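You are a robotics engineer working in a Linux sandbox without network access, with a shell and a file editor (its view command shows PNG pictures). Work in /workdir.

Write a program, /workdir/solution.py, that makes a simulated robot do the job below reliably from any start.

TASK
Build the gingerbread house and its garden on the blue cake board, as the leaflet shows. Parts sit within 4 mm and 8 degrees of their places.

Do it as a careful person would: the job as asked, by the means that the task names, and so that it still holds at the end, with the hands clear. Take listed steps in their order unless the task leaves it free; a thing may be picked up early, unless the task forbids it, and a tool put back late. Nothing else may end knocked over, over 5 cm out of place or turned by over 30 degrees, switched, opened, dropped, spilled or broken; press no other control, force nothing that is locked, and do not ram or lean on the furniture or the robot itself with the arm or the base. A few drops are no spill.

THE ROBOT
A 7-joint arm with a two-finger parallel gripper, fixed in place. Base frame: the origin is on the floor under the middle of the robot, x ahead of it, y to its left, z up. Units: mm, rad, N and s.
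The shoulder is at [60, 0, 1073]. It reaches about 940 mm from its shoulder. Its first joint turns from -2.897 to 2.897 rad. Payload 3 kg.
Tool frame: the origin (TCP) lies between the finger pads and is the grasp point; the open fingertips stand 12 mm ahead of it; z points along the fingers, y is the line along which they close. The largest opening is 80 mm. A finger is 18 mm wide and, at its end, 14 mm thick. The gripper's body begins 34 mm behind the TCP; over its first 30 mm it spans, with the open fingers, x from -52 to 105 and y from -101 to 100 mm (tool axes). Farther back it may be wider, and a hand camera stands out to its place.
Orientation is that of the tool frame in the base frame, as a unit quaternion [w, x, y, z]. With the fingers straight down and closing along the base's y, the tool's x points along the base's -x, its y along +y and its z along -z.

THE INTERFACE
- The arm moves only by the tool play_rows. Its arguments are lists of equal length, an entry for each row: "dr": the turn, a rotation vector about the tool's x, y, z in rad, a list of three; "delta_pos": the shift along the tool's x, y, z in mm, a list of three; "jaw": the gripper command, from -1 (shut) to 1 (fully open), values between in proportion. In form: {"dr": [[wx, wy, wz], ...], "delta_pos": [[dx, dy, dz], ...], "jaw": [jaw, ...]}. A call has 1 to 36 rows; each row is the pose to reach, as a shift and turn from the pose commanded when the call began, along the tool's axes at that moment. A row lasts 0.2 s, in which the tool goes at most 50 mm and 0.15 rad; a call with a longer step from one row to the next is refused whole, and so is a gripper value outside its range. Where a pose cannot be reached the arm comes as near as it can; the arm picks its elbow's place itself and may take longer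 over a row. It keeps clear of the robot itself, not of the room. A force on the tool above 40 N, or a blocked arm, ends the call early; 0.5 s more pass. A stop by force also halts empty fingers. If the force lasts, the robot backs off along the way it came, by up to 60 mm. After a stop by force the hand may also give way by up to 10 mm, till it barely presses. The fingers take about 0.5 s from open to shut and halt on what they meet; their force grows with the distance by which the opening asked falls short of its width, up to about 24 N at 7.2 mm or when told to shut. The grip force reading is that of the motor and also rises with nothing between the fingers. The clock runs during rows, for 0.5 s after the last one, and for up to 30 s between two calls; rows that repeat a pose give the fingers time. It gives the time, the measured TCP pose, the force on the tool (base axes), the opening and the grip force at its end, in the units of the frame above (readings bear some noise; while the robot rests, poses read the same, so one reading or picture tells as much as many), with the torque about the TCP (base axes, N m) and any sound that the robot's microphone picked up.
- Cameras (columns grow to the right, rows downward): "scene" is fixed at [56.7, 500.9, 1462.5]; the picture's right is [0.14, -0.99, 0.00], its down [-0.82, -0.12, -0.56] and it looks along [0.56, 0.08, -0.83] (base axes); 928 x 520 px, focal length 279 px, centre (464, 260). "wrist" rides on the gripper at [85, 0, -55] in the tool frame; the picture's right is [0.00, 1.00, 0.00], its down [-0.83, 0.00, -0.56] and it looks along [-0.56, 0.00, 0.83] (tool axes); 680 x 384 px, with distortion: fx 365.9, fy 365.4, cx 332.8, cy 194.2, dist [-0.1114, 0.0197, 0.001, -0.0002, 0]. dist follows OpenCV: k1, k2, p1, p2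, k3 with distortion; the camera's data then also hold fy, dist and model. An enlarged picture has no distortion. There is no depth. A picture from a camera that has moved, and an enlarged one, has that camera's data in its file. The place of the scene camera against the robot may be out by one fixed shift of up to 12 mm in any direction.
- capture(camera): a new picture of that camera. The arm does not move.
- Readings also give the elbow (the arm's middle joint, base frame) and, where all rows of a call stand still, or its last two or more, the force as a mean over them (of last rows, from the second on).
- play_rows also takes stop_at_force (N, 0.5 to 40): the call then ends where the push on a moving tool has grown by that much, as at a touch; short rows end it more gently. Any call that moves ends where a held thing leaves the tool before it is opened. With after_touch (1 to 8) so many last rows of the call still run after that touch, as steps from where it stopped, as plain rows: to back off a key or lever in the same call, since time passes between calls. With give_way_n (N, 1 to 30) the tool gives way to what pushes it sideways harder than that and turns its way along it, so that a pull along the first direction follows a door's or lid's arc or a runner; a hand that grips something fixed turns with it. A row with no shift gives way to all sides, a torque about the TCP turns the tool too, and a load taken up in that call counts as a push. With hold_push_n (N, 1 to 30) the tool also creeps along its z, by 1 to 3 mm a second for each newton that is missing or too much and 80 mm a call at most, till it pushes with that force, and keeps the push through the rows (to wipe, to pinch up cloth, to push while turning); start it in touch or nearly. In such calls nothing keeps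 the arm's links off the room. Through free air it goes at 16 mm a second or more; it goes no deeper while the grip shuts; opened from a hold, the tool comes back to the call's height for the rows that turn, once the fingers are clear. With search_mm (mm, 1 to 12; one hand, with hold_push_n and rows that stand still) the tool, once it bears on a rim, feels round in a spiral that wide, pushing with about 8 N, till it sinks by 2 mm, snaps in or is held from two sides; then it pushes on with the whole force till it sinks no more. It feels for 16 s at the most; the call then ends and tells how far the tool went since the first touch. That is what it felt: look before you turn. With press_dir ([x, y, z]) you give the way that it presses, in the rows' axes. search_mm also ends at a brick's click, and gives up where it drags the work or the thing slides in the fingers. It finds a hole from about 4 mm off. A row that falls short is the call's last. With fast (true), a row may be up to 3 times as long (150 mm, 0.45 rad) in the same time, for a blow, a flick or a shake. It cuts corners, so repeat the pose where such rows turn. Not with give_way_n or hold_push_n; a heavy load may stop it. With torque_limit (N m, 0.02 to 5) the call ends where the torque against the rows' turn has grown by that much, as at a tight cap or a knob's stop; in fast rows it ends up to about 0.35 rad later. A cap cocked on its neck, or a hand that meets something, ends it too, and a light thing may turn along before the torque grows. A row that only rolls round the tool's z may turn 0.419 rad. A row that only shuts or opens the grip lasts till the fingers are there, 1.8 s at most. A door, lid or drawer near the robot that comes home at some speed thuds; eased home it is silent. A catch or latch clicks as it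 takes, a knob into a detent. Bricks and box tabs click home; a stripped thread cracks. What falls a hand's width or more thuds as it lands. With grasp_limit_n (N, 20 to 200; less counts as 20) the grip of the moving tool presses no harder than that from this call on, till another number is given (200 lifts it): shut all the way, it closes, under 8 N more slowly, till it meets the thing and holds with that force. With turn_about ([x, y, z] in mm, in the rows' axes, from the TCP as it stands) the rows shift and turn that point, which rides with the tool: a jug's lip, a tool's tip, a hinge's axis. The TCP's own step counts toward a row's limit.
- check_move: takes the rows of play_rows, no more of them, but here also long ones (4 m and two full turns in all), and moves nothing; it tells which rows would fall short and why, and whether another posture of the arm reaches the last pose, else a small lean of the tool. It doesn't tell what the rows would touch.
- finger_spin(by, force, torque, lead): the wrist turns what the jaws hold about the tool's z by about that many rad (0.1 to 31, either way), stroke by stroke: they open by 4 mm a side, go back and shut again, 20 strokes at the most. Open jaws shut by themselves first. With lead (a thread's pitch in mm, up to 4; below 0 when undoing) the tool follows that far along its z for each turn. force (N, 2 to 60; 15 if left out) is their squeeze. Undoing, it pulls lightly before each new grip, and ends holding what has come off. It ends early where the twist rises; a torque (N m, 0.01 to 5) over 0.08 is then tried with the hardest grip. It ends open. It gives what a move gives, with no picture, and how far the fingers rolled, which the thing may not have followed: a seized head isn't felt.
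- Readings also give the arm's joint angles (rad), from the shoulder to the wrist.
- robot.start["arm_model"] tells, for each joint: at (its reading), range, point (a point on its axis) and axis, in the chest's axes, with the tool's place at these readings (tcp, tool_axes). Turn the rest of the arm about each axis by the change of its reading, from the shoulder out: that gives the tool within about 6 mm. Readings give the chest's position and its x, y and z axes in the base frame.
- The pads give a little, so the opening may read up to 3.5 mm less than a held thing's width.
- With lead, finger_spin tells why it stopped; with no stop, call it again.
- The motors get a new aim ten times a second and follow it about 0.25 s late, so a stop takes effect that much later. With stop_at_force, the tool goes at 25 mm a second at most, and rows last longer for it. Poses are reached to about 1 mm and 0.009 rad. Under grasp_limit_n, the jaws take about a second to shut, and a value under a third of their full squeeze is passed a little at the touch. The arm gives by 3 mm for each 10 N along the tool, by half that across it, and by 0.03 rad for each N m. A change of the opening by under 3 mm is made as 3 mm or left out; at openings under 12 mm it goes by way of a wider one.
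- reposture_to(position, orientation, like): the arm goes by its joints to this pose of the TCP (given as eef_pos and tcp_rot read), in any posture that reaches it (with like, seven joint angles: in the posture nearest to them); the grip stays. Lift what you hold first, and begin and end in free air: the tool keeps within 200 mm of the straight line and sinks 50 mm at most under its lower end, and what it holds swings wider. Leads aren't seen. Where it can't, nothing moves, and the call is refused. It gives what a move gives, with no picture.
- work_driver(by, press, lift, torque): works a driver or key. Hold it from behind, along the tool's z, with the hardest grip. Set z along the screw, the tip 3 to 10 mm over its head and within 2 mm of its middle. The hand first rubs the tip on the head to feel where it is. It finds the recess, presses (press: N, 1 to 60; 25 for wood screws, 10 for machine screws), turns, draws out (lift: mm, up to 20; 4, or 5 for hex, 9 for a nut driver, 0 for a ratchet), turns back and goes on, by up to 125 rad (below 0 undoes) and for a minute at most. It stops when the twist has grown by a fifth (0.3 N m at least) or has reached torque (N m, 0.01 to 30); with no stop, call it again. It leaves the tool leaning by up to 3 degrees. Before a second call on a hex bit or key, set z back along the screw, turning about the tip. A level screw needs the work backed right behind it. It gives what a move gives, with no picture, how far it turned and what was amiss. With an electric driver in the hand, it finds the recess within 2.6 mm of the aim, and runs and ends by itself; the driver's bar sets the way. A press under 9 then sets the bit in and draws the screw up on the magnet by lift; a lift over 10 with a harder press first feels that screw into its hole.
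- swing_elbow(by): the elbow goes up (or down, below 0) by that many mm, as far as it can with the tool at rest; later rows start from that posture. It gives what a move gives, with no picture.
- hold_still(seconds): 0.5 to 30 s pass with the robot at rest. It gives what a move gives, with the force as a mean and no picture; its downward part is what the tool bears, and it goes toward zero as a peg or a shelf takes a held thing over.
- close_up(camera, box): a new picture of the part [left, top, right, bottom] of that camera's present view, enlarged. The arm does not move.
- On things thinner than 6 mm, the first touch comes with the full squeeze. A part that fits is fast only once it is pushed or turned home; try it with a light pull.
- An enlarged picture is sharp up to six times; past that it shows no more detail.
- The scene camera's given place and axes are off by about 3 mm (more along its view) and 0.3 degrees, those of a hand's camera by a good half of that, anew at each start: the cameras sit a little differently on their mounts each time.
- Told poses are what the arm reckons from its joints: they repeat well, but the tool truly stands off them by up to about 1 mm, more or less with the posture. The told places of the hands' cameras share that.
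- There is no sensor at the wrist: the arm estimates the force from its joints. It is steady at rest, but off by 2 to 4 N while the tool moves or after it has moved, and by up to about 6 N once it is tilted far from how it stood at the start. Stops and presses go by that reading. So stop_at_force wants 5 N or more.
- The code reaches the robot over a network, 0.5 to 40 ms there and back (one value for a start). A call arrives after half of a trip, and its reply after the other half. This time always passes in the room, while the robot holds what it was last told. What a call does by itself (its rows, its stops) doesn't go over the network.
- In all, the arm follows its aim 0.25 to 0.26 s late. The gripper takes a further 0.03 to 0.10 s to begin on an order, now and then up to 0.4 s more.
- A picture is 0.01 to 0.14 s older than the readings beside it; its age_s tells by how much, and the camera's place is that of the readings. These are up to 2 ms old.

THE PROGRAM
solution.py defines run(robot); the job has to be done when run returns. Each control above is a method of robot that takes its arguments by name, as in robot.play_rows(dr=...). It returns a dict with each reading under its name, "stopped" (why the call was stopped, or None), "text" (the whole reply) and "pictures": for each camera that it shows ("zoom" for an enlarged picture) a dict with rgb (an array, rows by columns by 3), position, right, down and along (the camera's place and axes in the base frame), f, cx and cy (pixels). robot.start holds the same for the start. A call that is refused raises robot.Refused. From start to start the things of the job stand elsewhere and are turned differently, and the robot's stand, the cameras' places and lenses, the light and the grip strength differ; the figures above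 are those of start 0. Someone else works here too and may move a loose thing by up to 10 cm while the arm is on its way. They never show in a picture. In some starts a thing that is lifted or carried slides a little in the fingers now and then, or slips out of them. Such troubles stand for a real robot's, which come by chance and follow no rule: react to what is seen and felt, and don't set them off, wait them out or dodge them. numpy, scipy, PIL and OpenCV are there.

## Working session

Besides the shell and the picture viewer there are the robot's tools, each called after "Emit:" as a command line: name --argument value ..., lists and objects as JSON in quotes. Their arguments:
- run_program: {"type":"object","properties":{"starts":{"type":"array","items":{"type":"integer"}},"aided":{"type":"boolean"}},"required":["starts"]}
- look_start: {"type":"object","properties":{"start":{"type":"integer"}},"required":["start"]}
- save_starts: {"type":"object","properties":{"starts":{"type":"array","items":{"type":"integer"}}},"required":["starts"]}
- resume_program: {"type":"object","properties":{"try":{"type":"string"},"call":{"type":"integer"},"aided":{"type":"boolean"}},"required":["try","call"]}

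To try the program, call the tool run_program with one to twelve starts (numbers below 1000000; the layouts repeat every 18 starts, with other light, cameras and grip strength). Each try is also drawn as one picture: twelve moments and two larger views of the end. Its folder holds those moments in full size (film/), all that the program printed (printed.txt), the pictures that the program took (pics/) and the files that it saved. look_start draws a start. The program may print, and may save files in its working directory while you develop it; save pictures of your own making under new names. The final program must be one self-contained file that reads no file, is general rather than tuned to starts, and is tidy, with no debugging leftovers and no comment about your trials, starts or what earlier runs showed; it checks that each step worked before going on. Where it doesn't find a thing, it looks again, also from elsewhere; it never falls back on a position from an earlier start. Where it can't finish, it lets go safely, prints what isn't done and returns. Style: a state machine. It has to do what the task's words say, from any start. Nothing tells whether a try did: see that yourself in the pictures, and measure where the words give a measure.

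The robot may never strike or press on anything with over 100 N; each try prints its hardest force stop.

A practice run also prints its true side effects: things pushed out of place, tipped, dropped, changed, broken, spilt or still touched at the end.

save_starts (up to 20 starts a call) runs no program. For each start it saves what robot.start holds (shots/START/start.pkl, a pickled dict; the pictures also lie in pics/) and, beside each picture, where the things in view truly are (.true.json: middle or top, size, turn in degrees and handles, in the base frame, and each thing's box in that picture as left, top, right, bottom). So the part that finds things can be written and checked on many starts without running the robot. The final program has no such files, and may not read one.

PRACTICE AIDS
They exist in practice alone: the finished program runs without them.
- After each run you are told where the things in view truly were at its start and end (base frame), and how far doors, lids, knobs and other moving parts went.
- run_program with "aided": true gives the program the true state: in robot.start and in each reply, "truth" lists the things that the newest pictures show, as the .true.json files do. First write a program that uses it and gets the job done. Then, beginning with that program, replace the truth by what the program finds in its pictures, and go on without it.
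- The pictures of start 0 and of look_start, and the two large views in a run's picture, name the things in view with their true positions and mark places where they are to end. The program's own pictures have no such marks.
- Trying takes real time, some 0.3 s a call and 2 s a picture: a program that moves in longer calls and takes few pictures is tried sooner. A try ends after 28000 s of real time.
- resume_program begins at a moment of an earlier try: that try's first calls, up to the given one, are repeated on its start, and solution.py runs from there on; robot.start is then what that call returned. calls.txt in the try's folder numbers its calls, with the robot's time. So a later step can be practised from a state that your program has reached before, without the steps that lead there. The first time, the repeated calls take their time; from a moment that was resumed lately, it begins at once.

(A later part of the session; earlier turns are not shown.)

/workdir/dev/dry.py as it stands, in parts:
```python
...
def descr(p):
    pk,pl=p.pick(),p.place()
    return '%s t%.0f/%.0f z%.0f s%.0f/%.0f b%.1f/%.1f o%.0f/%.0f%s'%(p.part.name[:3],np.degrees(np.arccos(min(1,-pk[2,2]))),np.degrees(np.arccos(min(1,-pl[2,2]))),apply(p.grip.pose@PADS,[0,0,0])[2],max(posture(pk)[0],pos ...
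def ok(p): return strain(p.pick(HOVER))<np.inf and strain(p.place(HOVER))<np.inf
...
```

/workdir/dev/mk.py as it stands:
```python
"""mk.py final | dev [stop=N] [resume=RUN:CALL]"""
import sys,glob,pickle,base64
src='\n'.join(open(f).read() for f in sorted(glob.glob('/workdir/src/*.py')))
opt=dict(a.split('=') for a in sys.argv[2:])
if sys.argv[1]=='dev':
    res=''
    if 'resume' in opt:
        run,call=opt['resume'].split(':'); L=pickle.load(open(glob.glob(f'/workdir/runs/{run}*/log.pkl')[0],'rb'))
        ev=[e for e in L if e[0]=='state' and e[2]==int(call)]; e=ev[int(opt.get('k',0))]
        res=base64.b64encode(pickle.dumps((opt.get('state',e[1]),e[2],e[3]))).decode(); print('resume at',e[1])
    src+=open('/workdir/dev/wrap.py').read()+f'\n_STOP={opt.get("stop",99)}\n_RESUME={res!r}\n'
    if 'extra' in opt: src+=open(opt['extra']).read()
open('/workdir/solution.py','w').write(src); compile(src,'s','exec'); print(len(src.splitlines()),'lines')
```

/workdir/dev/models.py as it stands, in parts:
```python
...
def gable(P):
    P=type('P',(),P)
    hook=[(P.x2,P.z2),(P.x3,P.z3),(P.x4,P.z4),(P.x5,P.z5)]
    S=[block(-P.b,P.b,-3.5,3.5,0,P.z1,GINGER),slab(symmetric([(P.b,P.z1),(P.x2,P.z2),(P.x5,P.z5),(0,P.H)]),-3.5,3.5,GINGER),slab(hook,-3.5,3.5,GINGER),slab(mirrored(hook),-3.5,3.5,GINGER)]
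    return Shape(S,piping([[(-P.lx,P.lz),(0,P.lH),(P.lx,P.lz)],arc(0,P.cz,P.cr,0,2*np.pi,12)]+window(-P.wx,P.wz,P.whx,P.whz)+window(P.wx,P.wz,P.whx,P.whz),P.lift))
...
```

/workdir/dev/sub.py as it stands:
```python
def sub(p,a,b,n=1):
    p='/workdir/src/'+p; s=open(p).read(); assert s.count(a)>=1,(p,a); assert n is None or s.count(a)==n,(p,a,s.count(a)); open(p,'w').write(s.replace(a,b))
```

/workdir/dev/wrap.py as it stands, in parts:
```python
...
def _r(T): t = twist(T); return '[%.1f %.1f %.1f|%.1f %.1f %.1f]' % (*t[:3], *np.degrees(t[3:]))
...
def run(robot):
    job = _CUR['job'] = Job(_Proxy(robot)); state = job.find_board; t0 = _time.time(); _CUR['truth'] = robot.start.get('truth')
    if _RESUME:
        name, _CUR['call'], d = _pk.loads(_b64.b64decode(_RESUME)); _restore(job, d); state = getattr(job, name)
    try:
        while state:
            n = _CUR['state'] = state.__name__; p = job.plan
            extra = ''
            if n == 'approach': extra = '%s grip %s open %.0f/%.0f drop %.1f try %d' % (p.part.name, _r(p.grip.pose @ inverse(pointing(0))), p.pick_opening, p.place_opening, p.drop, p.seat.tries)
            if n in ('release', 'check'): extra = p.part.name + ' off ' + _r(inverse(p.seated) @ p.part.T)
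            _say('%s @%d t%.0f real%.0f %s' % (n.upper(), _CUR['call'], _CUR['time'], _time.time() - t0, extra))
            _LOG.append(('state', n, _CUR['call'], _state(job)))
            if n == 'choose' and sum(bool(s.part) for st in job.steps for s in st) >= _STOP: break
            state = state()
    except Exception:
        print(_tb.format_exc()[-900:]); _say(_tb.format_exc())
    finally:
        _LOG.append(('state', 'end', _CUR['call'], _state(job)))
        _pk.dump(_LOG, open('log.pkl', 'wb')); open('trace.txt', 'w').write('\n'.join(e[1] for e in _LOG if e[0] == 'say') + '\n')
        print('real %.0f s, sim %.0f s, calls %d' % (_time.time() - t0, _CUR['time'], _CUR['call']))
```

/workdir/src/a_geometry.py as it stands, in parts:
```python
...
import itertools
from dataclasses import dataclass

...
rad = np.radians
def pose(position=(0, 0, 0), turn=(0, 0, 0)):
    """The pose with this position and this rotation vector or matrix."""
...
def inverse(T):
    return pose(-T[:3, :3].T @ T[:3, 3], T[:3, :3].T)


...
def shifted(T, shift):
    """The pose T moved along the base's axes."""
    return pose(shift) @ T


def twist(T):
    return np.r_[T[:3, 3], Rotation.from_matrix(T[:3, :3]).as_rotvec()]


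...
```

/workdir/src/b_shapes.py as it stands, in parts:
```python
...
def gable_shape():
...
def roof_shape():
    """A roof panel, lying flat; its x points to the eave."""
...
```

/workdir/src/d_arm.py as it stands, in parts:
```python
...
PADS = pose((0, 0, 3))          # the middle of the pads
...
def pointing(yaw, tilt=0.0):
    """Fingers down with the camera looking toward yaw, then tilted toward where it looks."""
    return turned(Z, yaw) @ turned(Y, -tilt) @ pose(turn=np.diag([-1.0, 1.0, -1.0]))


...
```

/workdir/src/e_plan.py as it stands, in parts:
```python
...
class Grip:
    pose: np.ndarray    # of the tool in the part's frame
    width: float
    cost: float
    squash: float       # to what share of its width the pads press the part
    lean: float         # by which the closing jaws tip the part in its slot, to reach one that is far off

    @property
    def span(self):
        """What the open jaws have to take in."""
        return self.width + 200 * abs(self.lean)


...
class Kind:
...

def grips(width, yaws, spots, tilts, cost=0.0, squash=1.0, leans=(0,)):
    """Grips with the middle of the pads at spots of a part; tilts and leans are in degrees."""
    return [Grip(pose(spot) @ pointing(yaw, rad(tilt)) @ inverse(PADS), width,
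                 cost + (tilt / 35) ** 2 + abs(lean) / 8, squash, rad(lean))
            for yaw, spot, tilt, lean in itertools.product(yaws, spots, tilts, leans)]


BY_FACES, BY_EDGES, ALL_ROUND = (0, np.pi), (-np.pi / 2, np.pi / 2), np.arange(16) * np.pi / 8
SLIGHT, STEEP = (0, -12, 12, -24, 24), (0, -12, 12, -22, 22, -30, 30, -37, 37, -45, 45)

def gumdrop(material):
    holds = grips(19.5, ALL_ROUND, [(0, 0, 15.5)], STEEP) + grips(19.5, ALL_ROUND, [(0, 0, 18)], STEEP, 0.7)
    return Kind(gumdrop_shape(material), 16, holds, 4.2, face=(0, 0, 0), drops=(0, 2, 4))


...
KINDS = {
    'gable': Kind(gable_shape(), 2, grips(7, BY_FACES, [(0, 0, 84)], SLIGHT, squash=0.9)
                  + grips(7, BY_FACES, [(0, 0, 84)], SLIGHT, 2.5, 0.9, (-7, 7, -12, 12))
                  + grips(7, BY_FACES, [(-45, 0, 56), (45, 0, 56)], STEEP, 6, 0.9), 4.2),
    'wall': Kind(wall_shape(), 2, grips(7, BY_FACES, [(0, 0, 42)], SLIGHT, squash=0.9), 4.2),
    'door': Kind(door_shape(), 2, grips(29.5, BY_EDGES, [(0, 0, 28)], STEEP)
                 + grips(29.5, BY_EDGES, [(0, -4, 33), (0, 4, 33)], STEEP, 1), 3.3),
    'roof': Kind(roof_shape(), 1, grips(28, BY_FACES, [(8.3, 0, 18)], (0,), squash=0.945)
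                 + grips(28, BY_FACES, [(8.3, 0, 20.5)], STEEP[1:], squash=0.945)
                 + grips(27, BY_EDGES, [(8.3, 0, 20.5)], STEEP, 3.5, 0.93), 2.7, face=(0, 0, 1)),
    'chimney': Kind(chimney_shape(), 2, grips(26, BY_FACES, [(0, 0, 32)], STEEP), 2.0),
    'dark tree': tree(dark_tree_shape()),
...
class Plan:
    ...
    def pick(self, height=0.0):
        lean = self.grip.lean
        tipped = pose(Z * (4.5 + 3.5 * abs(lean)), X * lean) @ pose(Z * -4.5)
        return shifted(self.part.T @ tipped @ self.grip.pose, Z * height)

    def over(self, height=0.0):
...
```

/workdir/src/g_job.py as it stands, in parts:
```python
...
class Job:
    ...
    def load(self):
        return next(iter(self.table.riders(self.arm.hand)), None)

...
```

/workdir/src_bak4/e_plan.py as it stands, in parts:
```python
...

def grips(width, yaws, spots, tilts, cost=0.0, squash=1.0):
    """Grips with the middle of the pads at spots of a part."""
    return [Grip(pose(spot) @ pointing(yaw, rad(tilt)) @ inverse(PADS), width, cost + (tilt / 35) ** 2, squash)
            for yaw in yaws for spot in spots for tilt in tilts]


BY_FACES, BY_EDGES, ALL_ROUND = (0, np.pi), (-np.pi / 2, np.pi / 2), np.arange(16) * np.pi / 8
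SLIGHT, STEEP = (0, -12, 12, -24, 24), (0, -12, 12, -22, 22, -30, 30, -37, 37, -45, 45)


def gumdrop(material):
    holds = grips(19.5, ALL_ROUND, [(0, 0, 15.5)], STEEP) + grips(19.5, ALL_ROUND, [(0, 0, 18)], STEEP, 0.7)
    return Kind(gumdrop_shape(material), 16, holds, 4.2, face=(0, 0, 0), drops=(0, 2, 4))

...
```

```bash
cd /workdir/dev; cat /tmp/d1.txt /tmp/d2.txt | sed -e 's/ o14\/14//g' -e 's/ w[0-9.]*//g' -e 's/ z51//g' -e 's/ b[0-9.-]*\// b/g' -e 's/ | can.*//' -e 's/\(t[0-9]*\)\/[0-9]*/\1/g'; ps aux | grep dry.py | head
```

```text
0 64s dar t0 s458/395 b0.4 | dar t12 s552/476 b0.6 | pal t22 s515/400 b-0.2 o14/9 | pal t22 s561/336 b-0.3 o14/9 | pur t22 z18 s372/339 b-0.3 d4 | ora t22 z18 s398/359 b-0.3 d2 | yel t22 z18 s428/330 b-0.4 d4 | fen t0 z27 s495/387 b0.3 d1 | fen t0 z27 s426/337 b0.2 d1
1 65s dar t0 s498/577 b0.7 | dar t12 s575/553 b0.7 | pal t22 s626/516 b0.2 o14/9 | pal t22 s658/486 b0.0 o14/9 | pur t22 z18 s648/469 b-0.1 d4 | ora t22 z18 s619/468 b-0.1 d2 | yel t22 z18 s525/481 b-0.1 d4 | fen t0 z27 s495/485 b0.5 d1 | fen t0 z27 s454/508 b0.5 d1
2 67s dar t0 s467/462 b0.5 | dar t12 s453/479 b0.6 | pal t22 s577/407 b-0.1 o14/9 | pal t22 s535/401 b-0.1 o14/9 | yel t22 z18 s589/377 b-0.3 d4 | pur t22 z18 s482/372 b-0.3 o9/14 d4 | ora t22 z18 s522/380 b-0.3 d2 | fen t0 z27 s431/400 b0.3 d1 | fen t0 z27 s376/396 b0.3 d1
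3 63s dar t0 s470/455 b0.5 | dar t12 s462/439 b0.5 | pal t22 s584/397 b-0.2 o14/9 | pal t22 s545/372 b-0.2 o14/9 | pur t22 z18 s608/353 b-0.3 d4 | ora t22 z18 s571/354 b-0.3 d2 | yel t22 z18 s470/365 b-0.3 d4 | fen t0 z27 s432/387 b0.3 d1 | fen t0 z27 s382/368 b0.3 d1
4 63s dar t0 s486/402 b0.4 | dar t12 s579/422 b0.5 | pal t22 s540/351 b-0.2 o14/9 | pal t22 s592/343 b-0.3 o14/9 | ora t22 z18 s510/325 b-0.4 d2 | yel t22 z18 s513/321 b-0.4 d4 | pur t22 z18 s434/317 b-0.4 d4 | fen t0 z27 s519/343 b0.2 d1 | fen t0 z27 s452/336 b0.2 d1
5 69s dar t0 s459/487 b0.5 | dar t12 s451/437 b0.5 | pal t22 s573/430 b-0.2 o14/9 | pal t22 s535/376 b-0.2 o14/9 | pur t22 z18 s426/373 b-0.3 d4 | yel t22 z18 s518/391 b-0.2 o9/14 d4 | ora t22 z18 s481/367 b-0.3 d2 | fen t0 z27 s422/418 b0.3 d1 | fen t0 z27 s371/377 b0.3 d1
6 66s dar t0 s562/517 b0.6 | dar t12 s645/554 b0.7 | pal t22 s597/479 b0.1 o14/9 | pal t22 s551/454 b-0.0 o14/9 | pur t22 z18 s495/435 b-0.1 d4 | yel t22 z18 s544/435 b-0.1 d4 | ora t22 z18 s456/447 b-0.1 d2 | fen t0 z27 s568/471 b0.4 d1 | fen t0 z27 s519/452 b0.4 d1
7 70s dar t0 s479/461 b0.5 | dar t12 s461/439 b0.5 | pal t22 s541/403 b-0.2 o14/9 | pal t22 s586/373 b-0.2 o14/9 | pur t22 z18 s493/357 b-0.3 d4 | yel t22 z18 s605/369 b-0.3 d4 | ora t22 z18 s492/357 b-0.3 d2 | fen t0 z27 s444/393 b0.3 d1 | fen t0 z27 s387/370 b0.3 d1
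8 64s dar t0 s491/501 b0.5 | dar t12 s487/511 b0.6 | pal t30 s636/614 b1.3 o14/9 | pal t30 s601/614 b1.3 o14/9 | pur t22 z18 s544/608 b1.1 d4 | ora t30 z18 s530/637 b1.3 d4 | yel t22 z18 s511/605 b1.1 d4 | fen t0 z27 s452/566 b0.6 d1 | fen t0 z27 s405/565 b0.6 d1
9 57s dar t0 s432/480 b0.5 | dar t12 s432/435 b0.5 | pal t22 s551/423 b-0.2 o14/9 | pal t22 s519/373 b-0.2 o14/9 | pur t22 z18 s539/367 b-0.3 d4 | yel t22 z18 s571/384 b-0.3 d4 | ora t22 z18 s673/363 b-0.3 d2 | fen t0 z27 s393/411 b0.3 d1 | fen t0 z27 s349/373 b0.3 d1
10 51s dar t0 s568/482 b0.5 | dar t12 s588/657 b0.6 | pal t30 s595/501 b0.8 o14/9 | pal t22 s557/704 b1.2 o14/9 | pur t22 z18 s649/608 b0.8 d4 | yel t22 z18 s589/652 b1.0 d4 | ora t22 z18 s537/563 b0.8 d2 | fen t0 z27 s527/522 b0.5 d1 | fen t0 z27 s581/675 b0.9 d1
11 66s dar t0 s497/541 b0.6 | dar t12 s571/512 b0.6 | pal t22 s655/481 b0.1 o14/9 | pal t22 s627/446 b-0.1 o14/9 | pur t22 z18 s627/432 b-0.2 d4 | ora t22 z18 s530/430 b-0.2 d2 | yel t22 z18 s482/445 b-0.1 d4 | fen t0 z27 s489/472 b0.4 d1 | fen t0 z27 s452/446 b0.4 d1
12 57s dar t0 s537/476 b0.5 | dar t12 s630/536 b0.7 | pal t22 s589/460 b0.2 o14/9 | pal t22 s645/415 b-0.1 o14/9 | pur t22 z18 s505/406 b-0.2 d4 | ora t22 z18 s471/423 b-0.2 d2 | yel t22 z18 s450/402 b-0.2 d4 | fen t0 z27 s502/449 b0.4 d1 | fen t0 z27 s567/415 b0.3 d1
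13 66s dar t0 s432/459 b0.5 | dar t12 s432/434 b0.5 | pal t22 s551/401 b-0.2 o14/9 | pal t22 s519/368 b-0.2 o14/9 | pur t22 z18 s623/354 b-0.3 d4 | yel t22 z18 s541/367 b-0.3 d4 | ora t22 z18 s507/353 b-0.3 d2 | fen t0 z27 s393/391 b0.3 d1 | fen t0 z27 s349/366 b0.2 d1
14 58s dar t0 s509/414 b0.4 | dar t12 s598/671 b1.2 | pal t30 s542/439 b0.7 o14/9 | pal t30 s651/645 b1.0 o14/9 | pur t22 z18 s442/545 b0.7 d4 | ora t22 z18 s614/500 b0.7 d2 | yel t22 z18 s597/588 b0.8 d4 | fen t0 z27 s530/609 b0.7 d1 | fen t0 z27 s470/457 b0.4 d1
15 67s dar t0 s578/526 b0.6 | dar t12 s607/567 b0.8 | pal t22 s625/492 b0.1 o14/9 | pal t22 s568/463 b-0.0 o14/9 | pur t22 z18 s565/446 b-0.1 d4 | ora t22 z18 s507/458 b-0.1 d2 | yel t22 z18 s583/445 b-0.1 d4 | fen t0 z27 s600/484 b0.5 d1 | fen t0 z27 s540/462 b0.4 d1
16 69s dar t0 s512/529 b0.6 | dar t12 s600/553 b0.7 | pal t22 s556/479 b0.1 o14/9 | pal t22 s629/467 b-0.1 o14/9 | pur t22 z18 s650/441 b-0.1 d4 | ora t22 z18 s568/450 b-0.1 d2 | yel t22 z18 s476/444 b-0.1 d4 | fen t0 z27 s530/473 b0.4 d1 | fen t0 z27 s473/463 b0.4 d1
17 66s dar t0 s490/538 b0.6 | dar t12 s574/518 b0.6 | pal t22 s610/477 b0.1 o14/9 | pal t22 s651/451 b-0.1 o14/9 | pur t22 z18 s612/432 b-0.2 d4 | yel t22 z18 s456/443 b-0.1 d4 | ora t22 z18 s572/432 b-0.2 d2 | fen t0 z27 s501/469 b0.4 d1 | fen t0 z27 s449/449 b0.4 d1
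agent     7664  0.0  0.0   4320  2664 ?        S    19:22   0:00 grep dry.py
```

```bash
cd /workdir/dev; python3 - <<'E'
from sub import sub
sub('e_plan.py','''    lean: float         # by which the closing jaws tip the part in its slot, to reach one that is far off

    @property
    def span(self):
        """What the open jaws have to take in."""
        return self.width + 200 * abs(self.lean)
''','''    span: float         # what the open jaws have to take in
    tipped: np.ndarray  # how the closing jaws tip the part, where the hand leans to reach it
''')
sub('e_plan.py','''def grips(width, yaws, spots, tilts, cost=0.0, squash=1.0, leans=(0,)):
    """Grips with the middle of the pads at spots of a part; tilts and leans are in degrees."""
    return [Grip(pose(spot) @ pointing(yaw, rad(tilt)) @ inverse(PADS), width,
                 cost + (tilt / 35) ** 2 + abs(lean) / 8, squash, rad(lean))
            for yaw, spot, tilt, lean in itertools.product(yaws, spots, tilts, leans)]
''','''def grips(width, yaws, spots, tilts, cost=0.0, squash=1.0):
    """Grips with the middle of the pads at spots of a part, tilted by so many degrees."""
    return [Grip(pose(spot) @ pointing(yaw, rad(tilt)) @ inverse(PADS), width, cost + (tilt / 35) ** 2, squash,
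                 width, np.eye(4)) for yaw, spot, tilt in itertools.product(yaws, spots, tilts)]


def leaning(upright, degrees, pivot):
    """Grips by the faces that reach farther: the hand leans, and the part tips about a height as the jaws shut."""
    return [replace(grip, cost=grip.cost + 2.5 + degrees / 8,
                    span=grip.width + 2 * rad(degrees) * (grip.pose[2, 3] - pivot + 12),
                    tipped=pose(Z * pivot, X * side * rad(degrees)) @ pose(Z * -pivot))
            for grip in upright for side in (-1, 1)]
''')
sub('a_geometry.py','from dataclasses import dataclass','from dataclasses import dataclass, replace')
sub('e_plan.py','''        lean = self.grip.lean
        tipped = pose(Z * (4.5 + 3.5 * abs(lean)), X * lean) @ pose(Z * -4.5)
        return shifted(self.part.T @ tipped @ self.grip.pose, Z * height)
''','''        return shifted(self.part.T @ self.grip.tipped @ self.grip.pose, Z * height)
''')
s=open('/workdir/src/e_plan.py').read()
a=s.index("    'gable': Kind("); b=s.index("    'wall': Kind(")
s=s[:a]+"    'gable': gable(),\n"+s[b:]
a=s.index("    'roof': Kind("); b=s.index("    'chimney': Kind(")
s=s[:a]+"    'roof': roof(),\n"+s[b:]
s=s.replace('''def gumdrop(material):''','''def gable():
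    by_peak = grips(7, BY_FACES, [(0, 0, 84)], SLIGHT, squash=0.9)
    by_eave = grips(7, BY_FACES, [(-45, 0, 56), (45, 0, 56)], STEEP, 6, 0.9)
    return Kind(gable_shape(), 2, by_peak + leaning(by_peak, 7, 4.5) + leaning(by_peak, 12, 4.5) + by_eave, 4.2)


def roof():
    def by_knob(height, tilts):
        return grips(28, BY_FACES, [(8.3, 0, height)], tilts, squash=0.945)

    holds = (by_knob(18, (0,)) + by_knob(20.5, STEEP[1:]) + leaning(by_knob(24, STEEP), 6, 20)
             + leaning(by_knob(26.5, STEEP), 10, 20) + grips(27, BY_EDGES, [(8.3, 0, 20.5)], STEEP, 3.5, 0.93))
    return Kind(roof_shape(), 1, holds, 2.7, face=(0, 0, 1))


def gumdrop(material):''')
open('/workdir/src/e_plan.py','w').write(s)
s=open('dry.py').read()
s=s.replace("(' L%.0f'%np.degrees(p.grip.lean) if p.grip.lean else '')","(' L%.0f'%np.degrees(twist(p.grip.tipped)[3]) if p.grip.span>p.grip.width else '')")
open('dry.py','w').write(s)
s=open('wrap.py').read()
s=s.replace("extra = '%s grip %s open","extra = '%s grip %s%s open").replace("_r(p.grip.pose @ inverse(pointing(0))), p.pick","_r(p.grip.pose @ inverse(pointing(0))), ' LEAN%.0f' % np.degrees(twist(p.grip.tipped)[3]) if p.grip.span > p.grip.width else '', p.pick")
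open('wrap.py','w').write(s)
E
python3 dry.py 0 4 1 6 10 11 12 15 | sed -e 's/ o14\/14//g' -e 's/ | wal[^|]*|[^|]*|[^|]*|/ |/'; cd ..; python3 dev/mk.py dev stop=8
```

```text
1 1s gab t0/0 z84 s643/575 b0.9/0.7 w7 | gab t12/12 z84 s693/665 b1.0/1.0 w7 | roo t22/16 z20 s666/638 b0.8/1.0 w28 | roo t30/8 z20 s693/612 b0.8/0.8 w28 | chi t0/0 z32 s435/617 b0.3/0.9 w26
6 1s gab t24/24 z84 s675/538 b0.9/0.8 w7 | gab t27/24 z84 s689/621 b0.7/0.9 o53/14 L12 w7 | roo t12/26 z20 s642/583 b0.7/0.9 w28 | roo t22/16 z20 s670/601 b0.8/0.9 w28 | chi t0/0 z32 s562/581 b0.6/0.8 w26
10 1s gab t12/12 z84 s685/550 b1.0/0.4 w7 | gab t17/12 z84 s700/546 b0.8/0.4 o54/14 L12 w7 | roo t31/8 z26 s684/503 b0.7/0.5 o21/14 L10 w28 | PARK roo t30/30 z20 s716/536 b0.6/-0.3 w27 at [55.0, 70.0, 4.0, 0.0, 0.0, 180.0] | roo t30/8 z20 s570/668 b0.6/1.1 w28 | chi t0/0 z32 s706/586 b1.1/0.8 w26
11 1s gab t0/0 z84 s645/536 b0.9/0.7 w7 | gab t24/24 z84 s688/636 b1.0/1.0 w7 | roo t30/8 z20 s693/593 b0.9/0.8 w28 | roo t31/8 z26 s705/571 b0.7/0.8 o21/14 L10 w28 | chi t12/12 z32 s665/585 b0.8/0.9 w26
12 1s gab t0/0 z84 s658/508 b0.9/0.6 w7 | gab t24/24 z84 s684/583 b0.8/0.8 w7 | roo t12/26 z20 s616/540 b0.6/0.8 w28 | roo t0/38 z18 s595/609 b0.7/1.2 w28 | chi t0/0 z32 s537/549 b0.6/0.8 w26
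15 1s gab t24/24 z84 s669/548 b0.8/0.8 w7 | gab t27/24 z84 s690/631 b0.7/0.9 o53/14 L12 w7 | roo t12/26 z20 s646/592 b0.8/0.9 w28 | roo t22/16 z20 s670/614 b0.8/0.9 w28 | chi t0/0 z32 s517/593 b0.5/0.9 w26
1927 lines
```

```bash
cd /workdir; python3 dev/mk.py dev
```

```text
1927 lines
```

Emit:
run_program --starts '[6,10,11,12,13,16,17,33]' --aided true

```text
start 6: the program ran to its end; ended at 1060 s after 744 calls; force stops 0; side effects: house fence1 broken; picture: runs/028_start6/film.png
truly, at the start (base frame, mm): cake board middle [476.0, 472.0, 754.0], turned -47.0 degrees; gingerbread gable middle [331.0, 740.0, 802.0], turned -42.0 degrees; gingerbread wall middle [239.0, 751.0, 779.0], turned -42.0 degrees; gingerbread roof middle [708.0, 345.0, 757.0], turned -42.0 degrees; dark tree biscuit middle [151.0, 687.0, 785.0], turned -42.0 degrees; pale tree biscuit middle [186.0, 727.0, 789.0], turned -42.0 degrees; fence wafer middle [115.0, 648.0, 767.0], turned -42.0 degrees; candy stick middle [276.0, 576.0, 778.0], turned -42.0 degrees; gingerbread gable middle [336.0, 806.0, 802.0], turned -42.0 degrees; gingerbread wall middle [323.0, 676.0, 779.0], turned -42.0 degrees; gingerbread roof middle [789.0, 270.0, 757.0], turned -42.0 degrees; dark tree biscuit middle [218.0, 628.0, 785.0], turned -42.0 degrees; pale tree biscuit middle [253.0, 667.0, 789.0], turned -42.0 degrees; fence wafer middle [183.0, 588.0, 767.0], turned -42.0 degrees; candy stick middle [311.0, 615.0, 778.0], turned -42.0 degrees; chocolate door middle [241.0, 536.0, 773.0], turned -42.0 degrees
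truly, at the end (base frame, mm): cake board middle [476.0, 472.0, 754.0], turned -47.0 degrees; gingerbread gable middle [475.0, 471.0, 806.0], turned -48.0 degrees; gingerbread roof middle [534.0, 468.0, 843.0], turned -48.0 degrees; dark tree biscuit middle [385.0, 534.0, 789.0], turned -137.0 degrees; pale tree biscuit middle [385.0, 533.0, 793.0], turned -47.0 degrees; fence wafer middle [115.0, 648.0, 767.0], turned -42.0 degrees; candy stick middle [276.0, 576.0, 778.0], turned -42.0 degrees; gingerbread gable middle [536.0, 527.0, 806.0], turned -48.0 degrees; gingerbread roof middle [477.0, 530.0, 843.0], turned 132.0 degrees; dark tree biscuit middle [530.0, 377.0, 789.0], turned 43.0 degrees; pale tree biscuit middle [530.0, 377.0, 793.0], turned -47.0 degrees; fence wafer middle [-16193.0, 4667.0, -59983.0], turned -42.0 degrees; candy stick middle [311.0, 615.0, 778.0], turned -42.0 degrees; biscuit chimney middle [506.0, 499.0, 877.0], turned 132.0 degrees; gumdrop middle [406.0, 471.0, 765.0], turned -139.0 degrees; gumdrop middle [434.0, 434.0, 765.0], turned 27.0 degrees
Not done: fence, fence, candy stick, candy stick
real 1617 s, sim 1060 s, calls 744

start 10: the program ran to its end; ended at 970 s after 661 calls; force stops 0; side effects: house fence1 broken; picture: runs/028_start10/film.png
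truly, at the start (base frame, mm): cake board middle [568.0, 442.0, 754.0], turned 42.0 degrees; gingerbread gable middle [435.0, 695.0, 802.0], turned -53.0 degrees; gingerbread wall middle [347.0, 723.0, 779.0], turned -53.0 degrees; gingerbread roof middle [819.0, 305.0, 757.0], turned -46.0 degrees; dark tree biscuit middle [248.0, 679.0, 785.0], turned -53.0 degrees; pale tree biscuit middle [290.0, 711.0, 789.0], turned -53.0 degrees; fence wafer middle [205.0, 647.0, 767.0], turned -53.0 degrees; candy stick middle [349.0, 545.0, 778.0], turned -53.0 degrees; gingerbread gable middle [453.0, 758.0, 802.0], turned -53.0 degrees; gingerbread wall middle [414.0, 634.0, 779.0], turned -53.0 degrees; gingerbread roof middle [895.0, 226.0, 757.0], turned -46.0 degrees; dark tree biscuit middle [302.0, 607.0, 785.0], turned -53.0 degrees; pale tree biscuit middle [344.0, 639.0, 789.0], turned -53.0 degrees; fence wafer middle [259.0, 575.0, 767.0], turned -53.0 degrees; candy stick middle [391.0, 577.0, 778.0], turned -53.0 degrees; chocolate door middle [306.0, 513.0, 773.0], turned -53.0 degrees
truly, at the end (base frame, mm): cake board middle [568.0, 442.0, 754.0], turned 42.0 degrees; gingerbread gable middle [514.0, 503.0, 806.0], turned -138.0 degrees; gingerbread wall middle [502.0, 437.0, 783.0], turned -48.0 degrees; gingerbread roof middle [509.0, 445.0, 843.0], turned -138.0 degrees; dark tree biscuit middle [665.0, 494.0, 789.0], turned -49.0 degrees; pale tree biscuit middle [506.0, 352.0, 793.0], turned 42.0 degrees; fence wafer middle [687.0, 425.0, 771.0], turned 42.0 degrees; candy stick middle [348.0, 545.0, 778.0], turned -53.0 degrees; gingerbread gable middle [569.0, 440.0, 806.0], turned -138.0 degrees; gingerbread roof middle [572.0, 500.0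, 843.0], turned 42.0 degrees; dark tree biscuit middle [505.0, 352.0, 789.0], turned 132.0 degrees; pale tree biscuit middle [665.0, 494.0, 793.0], turned 41.0 degrees; fence wafer middle [-16087.0, 4632.0, -59983.0], turned -53.0 degrees; candy stick middle [391.0, 576.0, 778.0], turned -53.0 degrees; biscuit chimney middle [540.0, 472.0, 877.0], turned 42.0 degrees; gumdrop middle [569.0, 372.0, 765.0], turned -63.0 degrees
Not done: fence, candy stick, candy stick
real 1492 s, sim 970 s, calls 661

start 11: the program ran to its end; ended at 1024 s after 690 calls; force stops 0; side effects: house fence0 broken; picture: runs/028_start11/film.png
truly, at the start (base frame, mm): cake board middle [540.0, 401.0, 754.0], turned -42.0 degrees; gingerbread gable middle [380.0, 658.0, 802.0], turned -40.0 degrees; gingerbread wall middle [288.0, 667.0, 779.0], turned -40.0 degrees; gingerbread roof middle [801.0, 299.0, 757.0], turned -47.0 degrees; dark tree biscuit middle [201.0, 601.0, 785.0], turned -40.0 degrees; pale tree biscuit middle [236.0, 642.0, 789.0], turned -40.0 degrees; fence wafer middle [167.0, 560.0, 767.0], turned -40.0 degrees; candy stick middle [330.0, 493.0, 778.0], turned -40.0 degrees; gingerbread gable middle [384.0, 725.0, 802.0], turned -40.0 degrees; gingerbread wall middle [374.0, 595.0, 779.0], turned -40.0 degrees; gingerbread roof middle [877.0, 219.0, 757.0], turned -47.0 degrees; dark tree biscuit middle [270.0, 543.0, 785.0], turned -40.0 degrees; pale tree biscuit middle [304.0, 584.0, 789.0], turned -40.0 degrees; fence wafer middle [236.0, 502.0, 767.0], turned -40.0 degrees; candy stick middle [364.0, 533.0, 778.0], turned -40.0 degrees; chocolate door middle [296.0, 452.0, 773.0], turned -40.0 degrees
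truly, at the end (base frame, mm): cake board middle [540.0, 401.0, 754.0], turned -42.0 degrees; gingerbread gable middle [539.0, 400.0, 806.0], turned -42.0 degrees; gingerbread wall middle [528.0, 465.0, 783.0], turned -132.0 degrees; gingerbread roof middle [598.0, 403.0, 843.0], turned -42.0 degrees; dark tree biscuit middle [444.0, 454.0, 789.0], turned 48.0 degrees; pale tree biscuit middle [604.0, 311.0, 793.0], turned 137.0 degrees; fence wafer middle [-11879.0, 354.0, -59983.0], turned -40.0 degrees; candy stick middle [330.0, 493.0, 778.0], turned -40.0 degrees; gingerbread gable middle [595.0, 462.0, 806.0], turned -42.0 degrees; gingerbread roof middle [536.0, 459.0, 843.0], turned 138.0 degrees; dark tree biscuit middle [603.0, 311.0, 789.0], turned 47.0 degrees; pale tree biscuit middle [443.0, 453.0, 793.0], turned 138.0 degrees; fence wafer middle [236.0, 503.0, 767.0], turned -40.0 degrees; candy stick middle [364.0, 533.0, 778.0], turned -40.0 degrees; chocolate door middle [525.0, 386.0, 777.0], turned 138.0 degrees; biscuit chimney middle [567.0, 431.0, 877.0], turned 138.0 degrees
Not done: fence, fence, candy stick, candy stick
real 1624 s, sim 1024 s, calls 690

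start 12: the program ran to its end; ended at 1104 s after 734 calls; force stops 0; side effects: none; picture: runs/028_start12/film.png
truly, at the start (base frame, mm): cake board middle [423.0, 475.0, 754.0], turned -49.0 degrees; gingerbread gable middle [256.0, 719.0, 802.0], turned -47.0 degrees; gingerbread wall middle [165.0, 739.0, 779.0], turned -47.0 degrees; gingerbread roof middle [637.0, 346.0, 757.0], turned -44.0 degrees; dark tree biscuit middle [71.0, 685.0, 785.0], turned -47.0 degrees; pale tree biscuit middle [110.0, 721.0, 789.0], turned -47.0 degrees; fence wafer middle [33.0, 648.0, 767.0], turned -47.0 degrees; candy stick middle [186.0, 561.0, 778.0], turned -47.0 degrees; gingerbread gable middle [268.0, 785.0, 802.0], turned -47.0 degrees; gingerbread wall middle [242.0, 657.0, 779.0], turned -47.0 degrees; gingerbread roof middle [716.0, 270.0, 757.0], turned -44.0 degrees; dark tree biscuit middle [133.0, 619.0, 785.0], turned -47.0 degrees; pale tree biscuit middle [171.0, 655.0, 789.0], turned -47.0 degrees; fence wafer middle [94.0, 582.0, 767.0], turned -47.0 degrees; candy stick middle [225.0, 597.0, 778.0], turned -47.0 degrees; chocolate door middle [147.0, 525.0, 773.0], turned -47.0 degrees
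truly, at the end (base frame, mm): cake board middle [423.0, 475.0, 754.0], turned -49.0 degrees; gingerbread gable middle [422.0, 473.0, 806.0], turned -48.0 degrees; gingerbread roof middle [426.0, 533.0, 843.0], turned 132.0 degrees; dark tree biscuit middle [333.0, 538.0, 789.0], turned 41.0 degrees; pale tree biscuit middle [476.0, 378.0, 793.0], turned -48.0 degrees; fence wafer middle [406.0, 356.0, 771.0], turned -48.0 degrees; candy stick middle [339.0, 432.0, 782.0], turned 109.0 degrees; gingerbread gable middle [485.0, 530.0, 806.0], turned -49.0 degrees; gingerbread roof middle [481.0, 470.0, 843.0], turned -48.0 degrees; dark tree biscuit middle [475.0, 378.0, 789.0], turned 41.0 degrees; pale tree biscuit middle [333.0, 537.0, 793.0], turned 132.0 degrees; fence wafer middle [303.0, 472.0, 771.0], turned -48.0 degrees; candy stick middle [370.0, 395.0, 782.0], turned -116.0 degrees; chocolate door middle [408.0, 460.0, 777.0], turned 132.0 degrees; biscuit chimney middle [453.0, 501.0, 877.0], turned 132.0 degrees; gumdrop middle [354.0, 475.0, 765.0], turned 68.0 degrees
The house and its garden are built.
real 1649 s, sim 1104 s, calls 734

start 13: the program ran to its end; ended at 1030 s after 666 calls; force stops 0; side effects: house fence0 broken; picture: runs/028_start13/film.png
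truly, at the start (base frame, mm): cake board middle [510.0, 302.0, 754.0], turned -48.0 degrees; gingerbread gable middle [366.0, 542.0, 802.0], turned -45.0 degrees; gingerbread wall middle [274.0, 559.0, 779.0], turned -45.0 degrees; gingerbread roof middle [746.0, 174.0, 757.0], turned -47.0 degrees; dark tree biscuit middle [182.0, 501.0, 785.0], turned -45.0 degrees; pale tree biscuit middle [220.0, 538.0, 789.0], turned -45.0 degrees; fence wafer middle [145.0, 463.0, 767.0], turned -45.0 degrees; candy stick middle [301.0, 382.0, 778.0], turned -45.0 degrees; gingerbread gable middle [375.0, 608.0, 802.0], turned -45.0 degrees; gingerbread wall middle [354.0, 479.0, 779.0], turned -45.0 degrees; gingerbread roof middle [821.0, 94.0, 757.0], turned -47.0 degrees; dark tree biscuit middle [246.0, 437.0, 785.0], turned -45.0 degrees; pale tree biscuit middle [284.0, 474.0, 789.0], turned -45.0 degrees; fence wafer middle [209.0, 400.0, 767.0], turned -45.0 degrees; candy stick middle [339.0, 419.0, 778.0], turned -45.0 degrees; chocolate door middle [264.0, 344.0, 773.0], turned -45.0 degrees
truly, at the end (base frame, mm): cake board middle [510.0, 302.0, 754.0], turned -48.0 degrees; gingerbread gable middle [509.0, 301.0, 806.0], turned -48.0 degrees; gingerbread wall middle [506.0, 368.0, 783.0], turned -138.0 degrees; gingerbread roof middle [569.0, 298.0, 843.0], turned -48.0 degrees; dark tree biscuit middle [563.0, 206.0, 789.0], turned 42.0 degrees; pale tree biscuit middle [563.0, 206.0, 793.0], turned 132.0 degrees; fence wafer middle [-11915.0, 247.0, -59983.0], turned -45.0 degrees; candy stick middle [301.0, 382.0, 778.0], turned -45.0 degrees; gingerbread gable middle [571.0, 357.0, 806.0], turned -48.0 degrees; gingerbread wall middle [575.0,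 291.0, 783.0], turned -138.0 degrees; gingerbread roof middle [513.0, 361.0, 843.0], turned 132.0 degrees; dark tree biscuit middle [420.0, 364.0, 789.0], turned 42.0 degrees; pale tree biscuit middle [420.0, 364.0, 793.0], turned 132.0 degrees; fence wafer middle [390.0, 299.0, 771.0], turned -48.0 degrees; candy stick middle [339.0, 419.0, 778.0], turned -45.0 degrees; chocolate door middle [494.0, 288.0, 777.0], turned 132.0 degrees
Not done: fence, candy stick, candy stick
real 1575 s, sim 1030 s, calls 666

start 16: the program ran to its end; ended at 948 s after 634 calls; force stops 0; side effects: house fence0 broken; picture: runs/028_start16/film.png
truly, at the start (base frame, mm): cake board middle [498.0, 461.0, 754.0], turned -46.0 degrees; gingerbread gable middle [282.0, 695.0, 802.0], turned -44.0 degrees; gingerbread wall middle [190.0, 709.0, 779.0], turned -44.0 degrees; gingerbread roof middle [698.0, 311.0, 757.0], turned -46.0 degrees; dark tree biscuit middle [100.0, 649.0, 785.0], turned -44.0 degrees; pale tree biscuit middle [136.0, 688.0, 789.0], turned -44.0 degrees; fence wafer middle [63.0, 611.0, 767.0], turned -44.0 degrees; candy stick middle [221.0, 533.0, 778.0], turned -44.0 degrees; gingerbread gable middle [290.0, 761.0, 802.0], turned -44.0 degrees; gingerbread wall middle [271.0, 632.0, 779.0], turned -44.0 degrees; gingerbread roof middle [775.0, 232.0, 757.0], turned -46.0 degrees; dark tree biscuit middle [165.0, 587.0, 785.0], turned -44.0 degrees; pale tree biscuit middle [202.0, 625.0, 789.0], turned -44.0 degrees; fence wafer middle [128.0, 549.0, 767.0], turned -44.0 degrees; candy stick middle [258.0, 572.0, 778.0], turned -44.0 degrees; chocolate door middle [185.0, 495.0, 773.0], turned -44.0 degrees
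truly, at the end (base frame, mm): cake board middle [498.0, 461.0, 754.0], turned -46.0 degrees; gingerbread gable middle [496.0, 460.0, 806.0], turned -47.0 degrees; gingerbread wall middle [492.0, 527.0, 783.0], turned -137.0 degrees; gingerbread roof middle [556.0, 459.0, 843.0], turned -47.0 degrees; dark tree biscuit middle [406.0, 522.0, 789.0], turned 43.0 degrees; pale tree biscuit middle [406.0, 522.0, 793.0], turned -47.0 degrees; fence wafer middle [-11985.0, 389.0, -59983.0], turned -44.0 degrees; candy stick middle [221.0, 533.0, 778.0], turned -44.0 degrees; gingerbread gable middle [557.0, 518.0, 806.0], turned -47.0 degrees; gingerbread wall middle [562.0, 451.0, 783.0], turned -137.0 degrees; gingerbread roof middle [499.0, 520.0, 843.0], turned 134.0 degrees; dark tree biscuit middle [554.0, 367.0, 789.0], turned 43.0 degrees; pale tree biscuit middle [554.0, 367.0, 793.0], turned 131.0 degrees; fence wafer middle [128.0, 549.0, 767.0], turned -44.0 degrees; candy stick middle [258.0, 571.0, 778.0], turned -44.0 degrees; chocolate door middle [482.0, 447.0, 777.0], turned 134.0 degrees
Not done: fence, fence, candy stick, candy stick
real 1477 s, sim 948 s, calls 634

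start 17: the program ran to its end; ended at 975 s after 633 calls; force stops 0; side effects: house fence0 broken; picture: runs/028_start17/film.png
truly, at the start (base frame, mm): cake board middle [517.0, 428.0, 754.0], turned -40.0 degrees; gingerbread gable middle [324.0, 662.0, 802.0], turned -44.0 degrees; gingerbread wall middle [233.0, 677.0, 779.0], turned -44.0 degrees; gingerbread roof middle [725.0, 263.0, 757.0], turned -50.0 degrees; dark tree biscuit middle [142.0, 618.0, 785.0], turned -44.0 degrees; pale tree biscuit middle [179.0, 656.0, 789.0], turned -44.0 degrees; fence wafer middle [105.0, 580.0, 767.0], turned -44.0 degrees; candy stick middle [262.0, 500.0, 778.0], turned -44.0 degrees; gingerbread gable middle [333.0, 727.0, 802.0], turned -44.0 degrees; gingerbread wall middle [313.0, 599.0, 779.0], turned -44.0 degrees; gingerbread roof middle [796.0, 179.0, 757.0], turned -50.0 degrees; dark tree biscuit middle [206.0, 555.0, 785.0], turned -44.0 degrees; pale tree biscuit middle [243.0, 593.0, 789.0], turned -44.0 degrees; fence wafer middle [169.0, 517.0, 767.0], turned -44.0 degrees; candy stick middle [299.0, 538.0, 778.0], turned -44.0 degrees; chocolate door middle [225.0, 463.0, 773.0], turned -44.0 degrees
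truly, at the end (base frame, mm): cake board middle [517.0, 428.0, 754.0], turned -40.0 degrees; gingerbread gable middle [516.0, 427.0, 806.0], turned -40.0 degrees; gingerbread wall middle [504.0, 492.0, 783.0], turned -130.0 degrees; gingerbread roof middle [575.0, 431.0, 843.0], turned -41.0 degrees; dark tree biscuit middle [419.0, 479.0, 789.0], turned 50.0 degrees; pale tree biscuit middle [582.0, 339.0, 793.0], turned 139.0 degrees; fence wafer middle [-11950.0, 354.0, -59983.0], turned -44.0 degrees; candy stick middle [261.0, 500.0, 778.0], turned -44.0 degrees; gingerbread gable middle [570.0, 490.0, 806.0], turned -40.0 degrees; gingerbread wall middle [582.0, 425.0, 783.0], turned -130.0 degrees; gingerbread roof middle [511.0, 486.0, 843.0], turned 139.0 degrees; dark tree biscuit middle [582.0, 340.0, 789.0], turned 50.0 degrees; pale tree biscuit middle [419.0, 479.0, 793.0], turned 140.0 degrees; fence wafer middle [397.0, 409.0, 771.0], turned -41.0 degrees; candy stick middle [298.0, 538.0, 778.0], turned -44.0 degrees; chocolate door middle [503.0, 412.0, 777.0], turned 140.0 degrees
Not done: fence, candy stick, candy stick
real 1490 s, sim 975 s, calls 633

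start 33: the program ran to its end; ended at 1024 s after 707 calls; force stops 0; side effects: none; picture: runs/028_start33/film.png
truly, at the start (base frame, mm): cake board middle [440.0, 515.0, 754.0], turned -43.0 degrees; gingerbread gable middle [295.0, 756.0, 802.0], turned -47.0 degrees; gingerbread wall middle [205.0, 775.0, 779.0], turned -47.0 degrees; gingerbread roof middle [691.0, 378.0, 757.0], turned -43.0 degrees; dark tree biscuit middle [111.0, 719.0, 785.0], turned -47.0 degrees; pale tree biscuit middle [150.0, 756.0, 789.0], turned -47.0 degrees; fence wafer middle [73.0, 683.0, 767.0], turned -47.0 degrees; candy stick middle [227.0, 597.0, 778.0], turned -47.0 degrees; gingerbread gable middle [306.0, 821.0, 802.0], turned -47.0 degrees; gingerbread wall middle [282.0, 693.0, 779.0], turned -47.0 degrees; gingerbread roof middle [771.0, 303.0, 757.0], turned -43.0 degrees; dark tree biscuit middle [173.0, 654.0, 785.0], turned -47.0 degrees; pale tree biscuit middle [211.0, 690.0, 789.0], turned -47.0 degrees; fence wafer middle [135.0, 617.0, 767.0], turned -47.0 degrees; candy stick middle [265.0, 634.0, 778.0], turned -47.0 degrees; chocolate door middle [188.0, 561.0, 773.0], turned -47.0 degrees
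truly, at the end (base frame, mm): cake board middle [440.0, 515.0, 754.0], turned -43.0 degrees; gingerbread gable middle [439.0, 513.0, 806.0], turned -44.0 degrees; gingerbread wall middle [507.0, 509.0, 783.0], turned -134.0 degrees; gingerbread roof middle [499.0, 515.0, 843.0], turned -44.0 degrees; dark tree biscuit middle [346.0, 571.0, 789.0], turned -133.0 degrees; pale tree biscuit middle [347.0, 571.0, 793.0], turned -43.0 degrees; fence wafer middle [434.0, 395.0, 771.0], turned -43.0 degrees; candy stick middle [394.0, 432.0, 782.0], turned -135.0 degrees; gingerbread gable middle [497.0, 574.0, 806.0], turned -44.0 degrees; gingerbread wall middle [431.0, 580.0, 783.0], turned 47.0 degrees; gingerbread roof middle [438.0, 573.0, 843.0], turned 136.0 degrees; dark tree biscuit middle [501.0, 423.0, 789.0], turned 47.0 degrees; pale tree biscuit middle [502.0, 423.0, 793.0], turned -45.0 degrees; fence wafer middle [321.0, 501.0, 771.0], turned -43.0 degrees; candy stick middle [360.0, 465.0, 782.0], turned 114.0 degrees; chocolate door middle [426.0, 499.0, 777.0], turned 137.0 degrees
The house and its garden are built.
real 1612 s, sim 1024 s, calls 707
```

```bash
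cd /workdir/dev; cat > fen.py <<'E'
import pickle,glob,sys
for d in sorted(glob.glob(f'/workdir/runs/{sys.argv[1]}_*')):
    L=pickle.load(open(d+'/log.pkl','rb')); J=[e for e in L if e[0]=='call' and e[2]=='play_rows']
    out=[];last=80;t=0;on=False;done=False
    for e in J:
        j=(e[3]['jaw'][-1]+1)*40; r=e[4]
        if j>70: on=True
        if on and not done and (abs(j-last)>0.01 or r.get('heard')):
            out.append('%.1f=%.1f'%(j,r['width'])+('/%.0f(%.1f)'%(r['grasp_force'],r['time_s']-t) if j<61 else '')+(' %s#%d'%(r['heard'],e[1]) if r.get('heard') else ''))
            done=bool(r.get('heard')) or j<30
        if j<70 and last>70 and j<30: on=False
        if j<30 and len(out)<3: out=[];done=False;on=False
        last=j;t=r['time_s']
    print(d[-7:],' '.join(out))
E
python3 fen.py 028
```

```text
start10 74.0=73.6 77.7=77.8 80.0=77.8 74.0=73.6 63.0=62.7 59.3=59.8/0(1.7) crash#604
start11 74.0=73.4 77.7=77.5 80.0=77.5 74.0=74.4 63.0=63.6 59.3=60.0/0(2.1) crash#668
start12 74.0=73.9 77.7=77.9 80.0=77.9 74.0=73.9 63.0=63.0 59.3=59.8/4(1.1) 74.0=73.9 77.7=77.9 80.0=77.9 74.0=73.9 63.0=63.0 59.3=59.8/5(1.1) 74.0=73.9 26.0=26.0/0(5.0)
start13 74.0=73.7 77.7=77.5 80.0=77.5 74.0=73.7 63.0=62.7 59.3=60.0/0(1.7) crash#579
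start16 74.0=73.5 77.7=77.5 80.0=77.5 74.0=73.5 63.0=62.6 59.3=58.9/0(1.2) crash#612
start17 74.0=73.6 77.7=77.5 80.0=77.5 74.0=73.6 63.0=62.7 59.3=60.1/0(1.6) crash#568
start33 74.0=73.9 77.7=77.8 80.0=77.8 74.0=73.9 63.0=63.0 59.3=59.9/4(1.1) 74.0=73.9 77.7=77.8 80.0=77.8 74.0=73.9 63.0=63.0 59.3=59.9/4(1.2) 74.0=73.9 26.0=25.8/0(5.2)
_start6 74.0=73.9 77.7=77.8 80.0=77.8 74.0=73.9 63.0=62.7 59.3=58.9/0(1.0) crash#722
```

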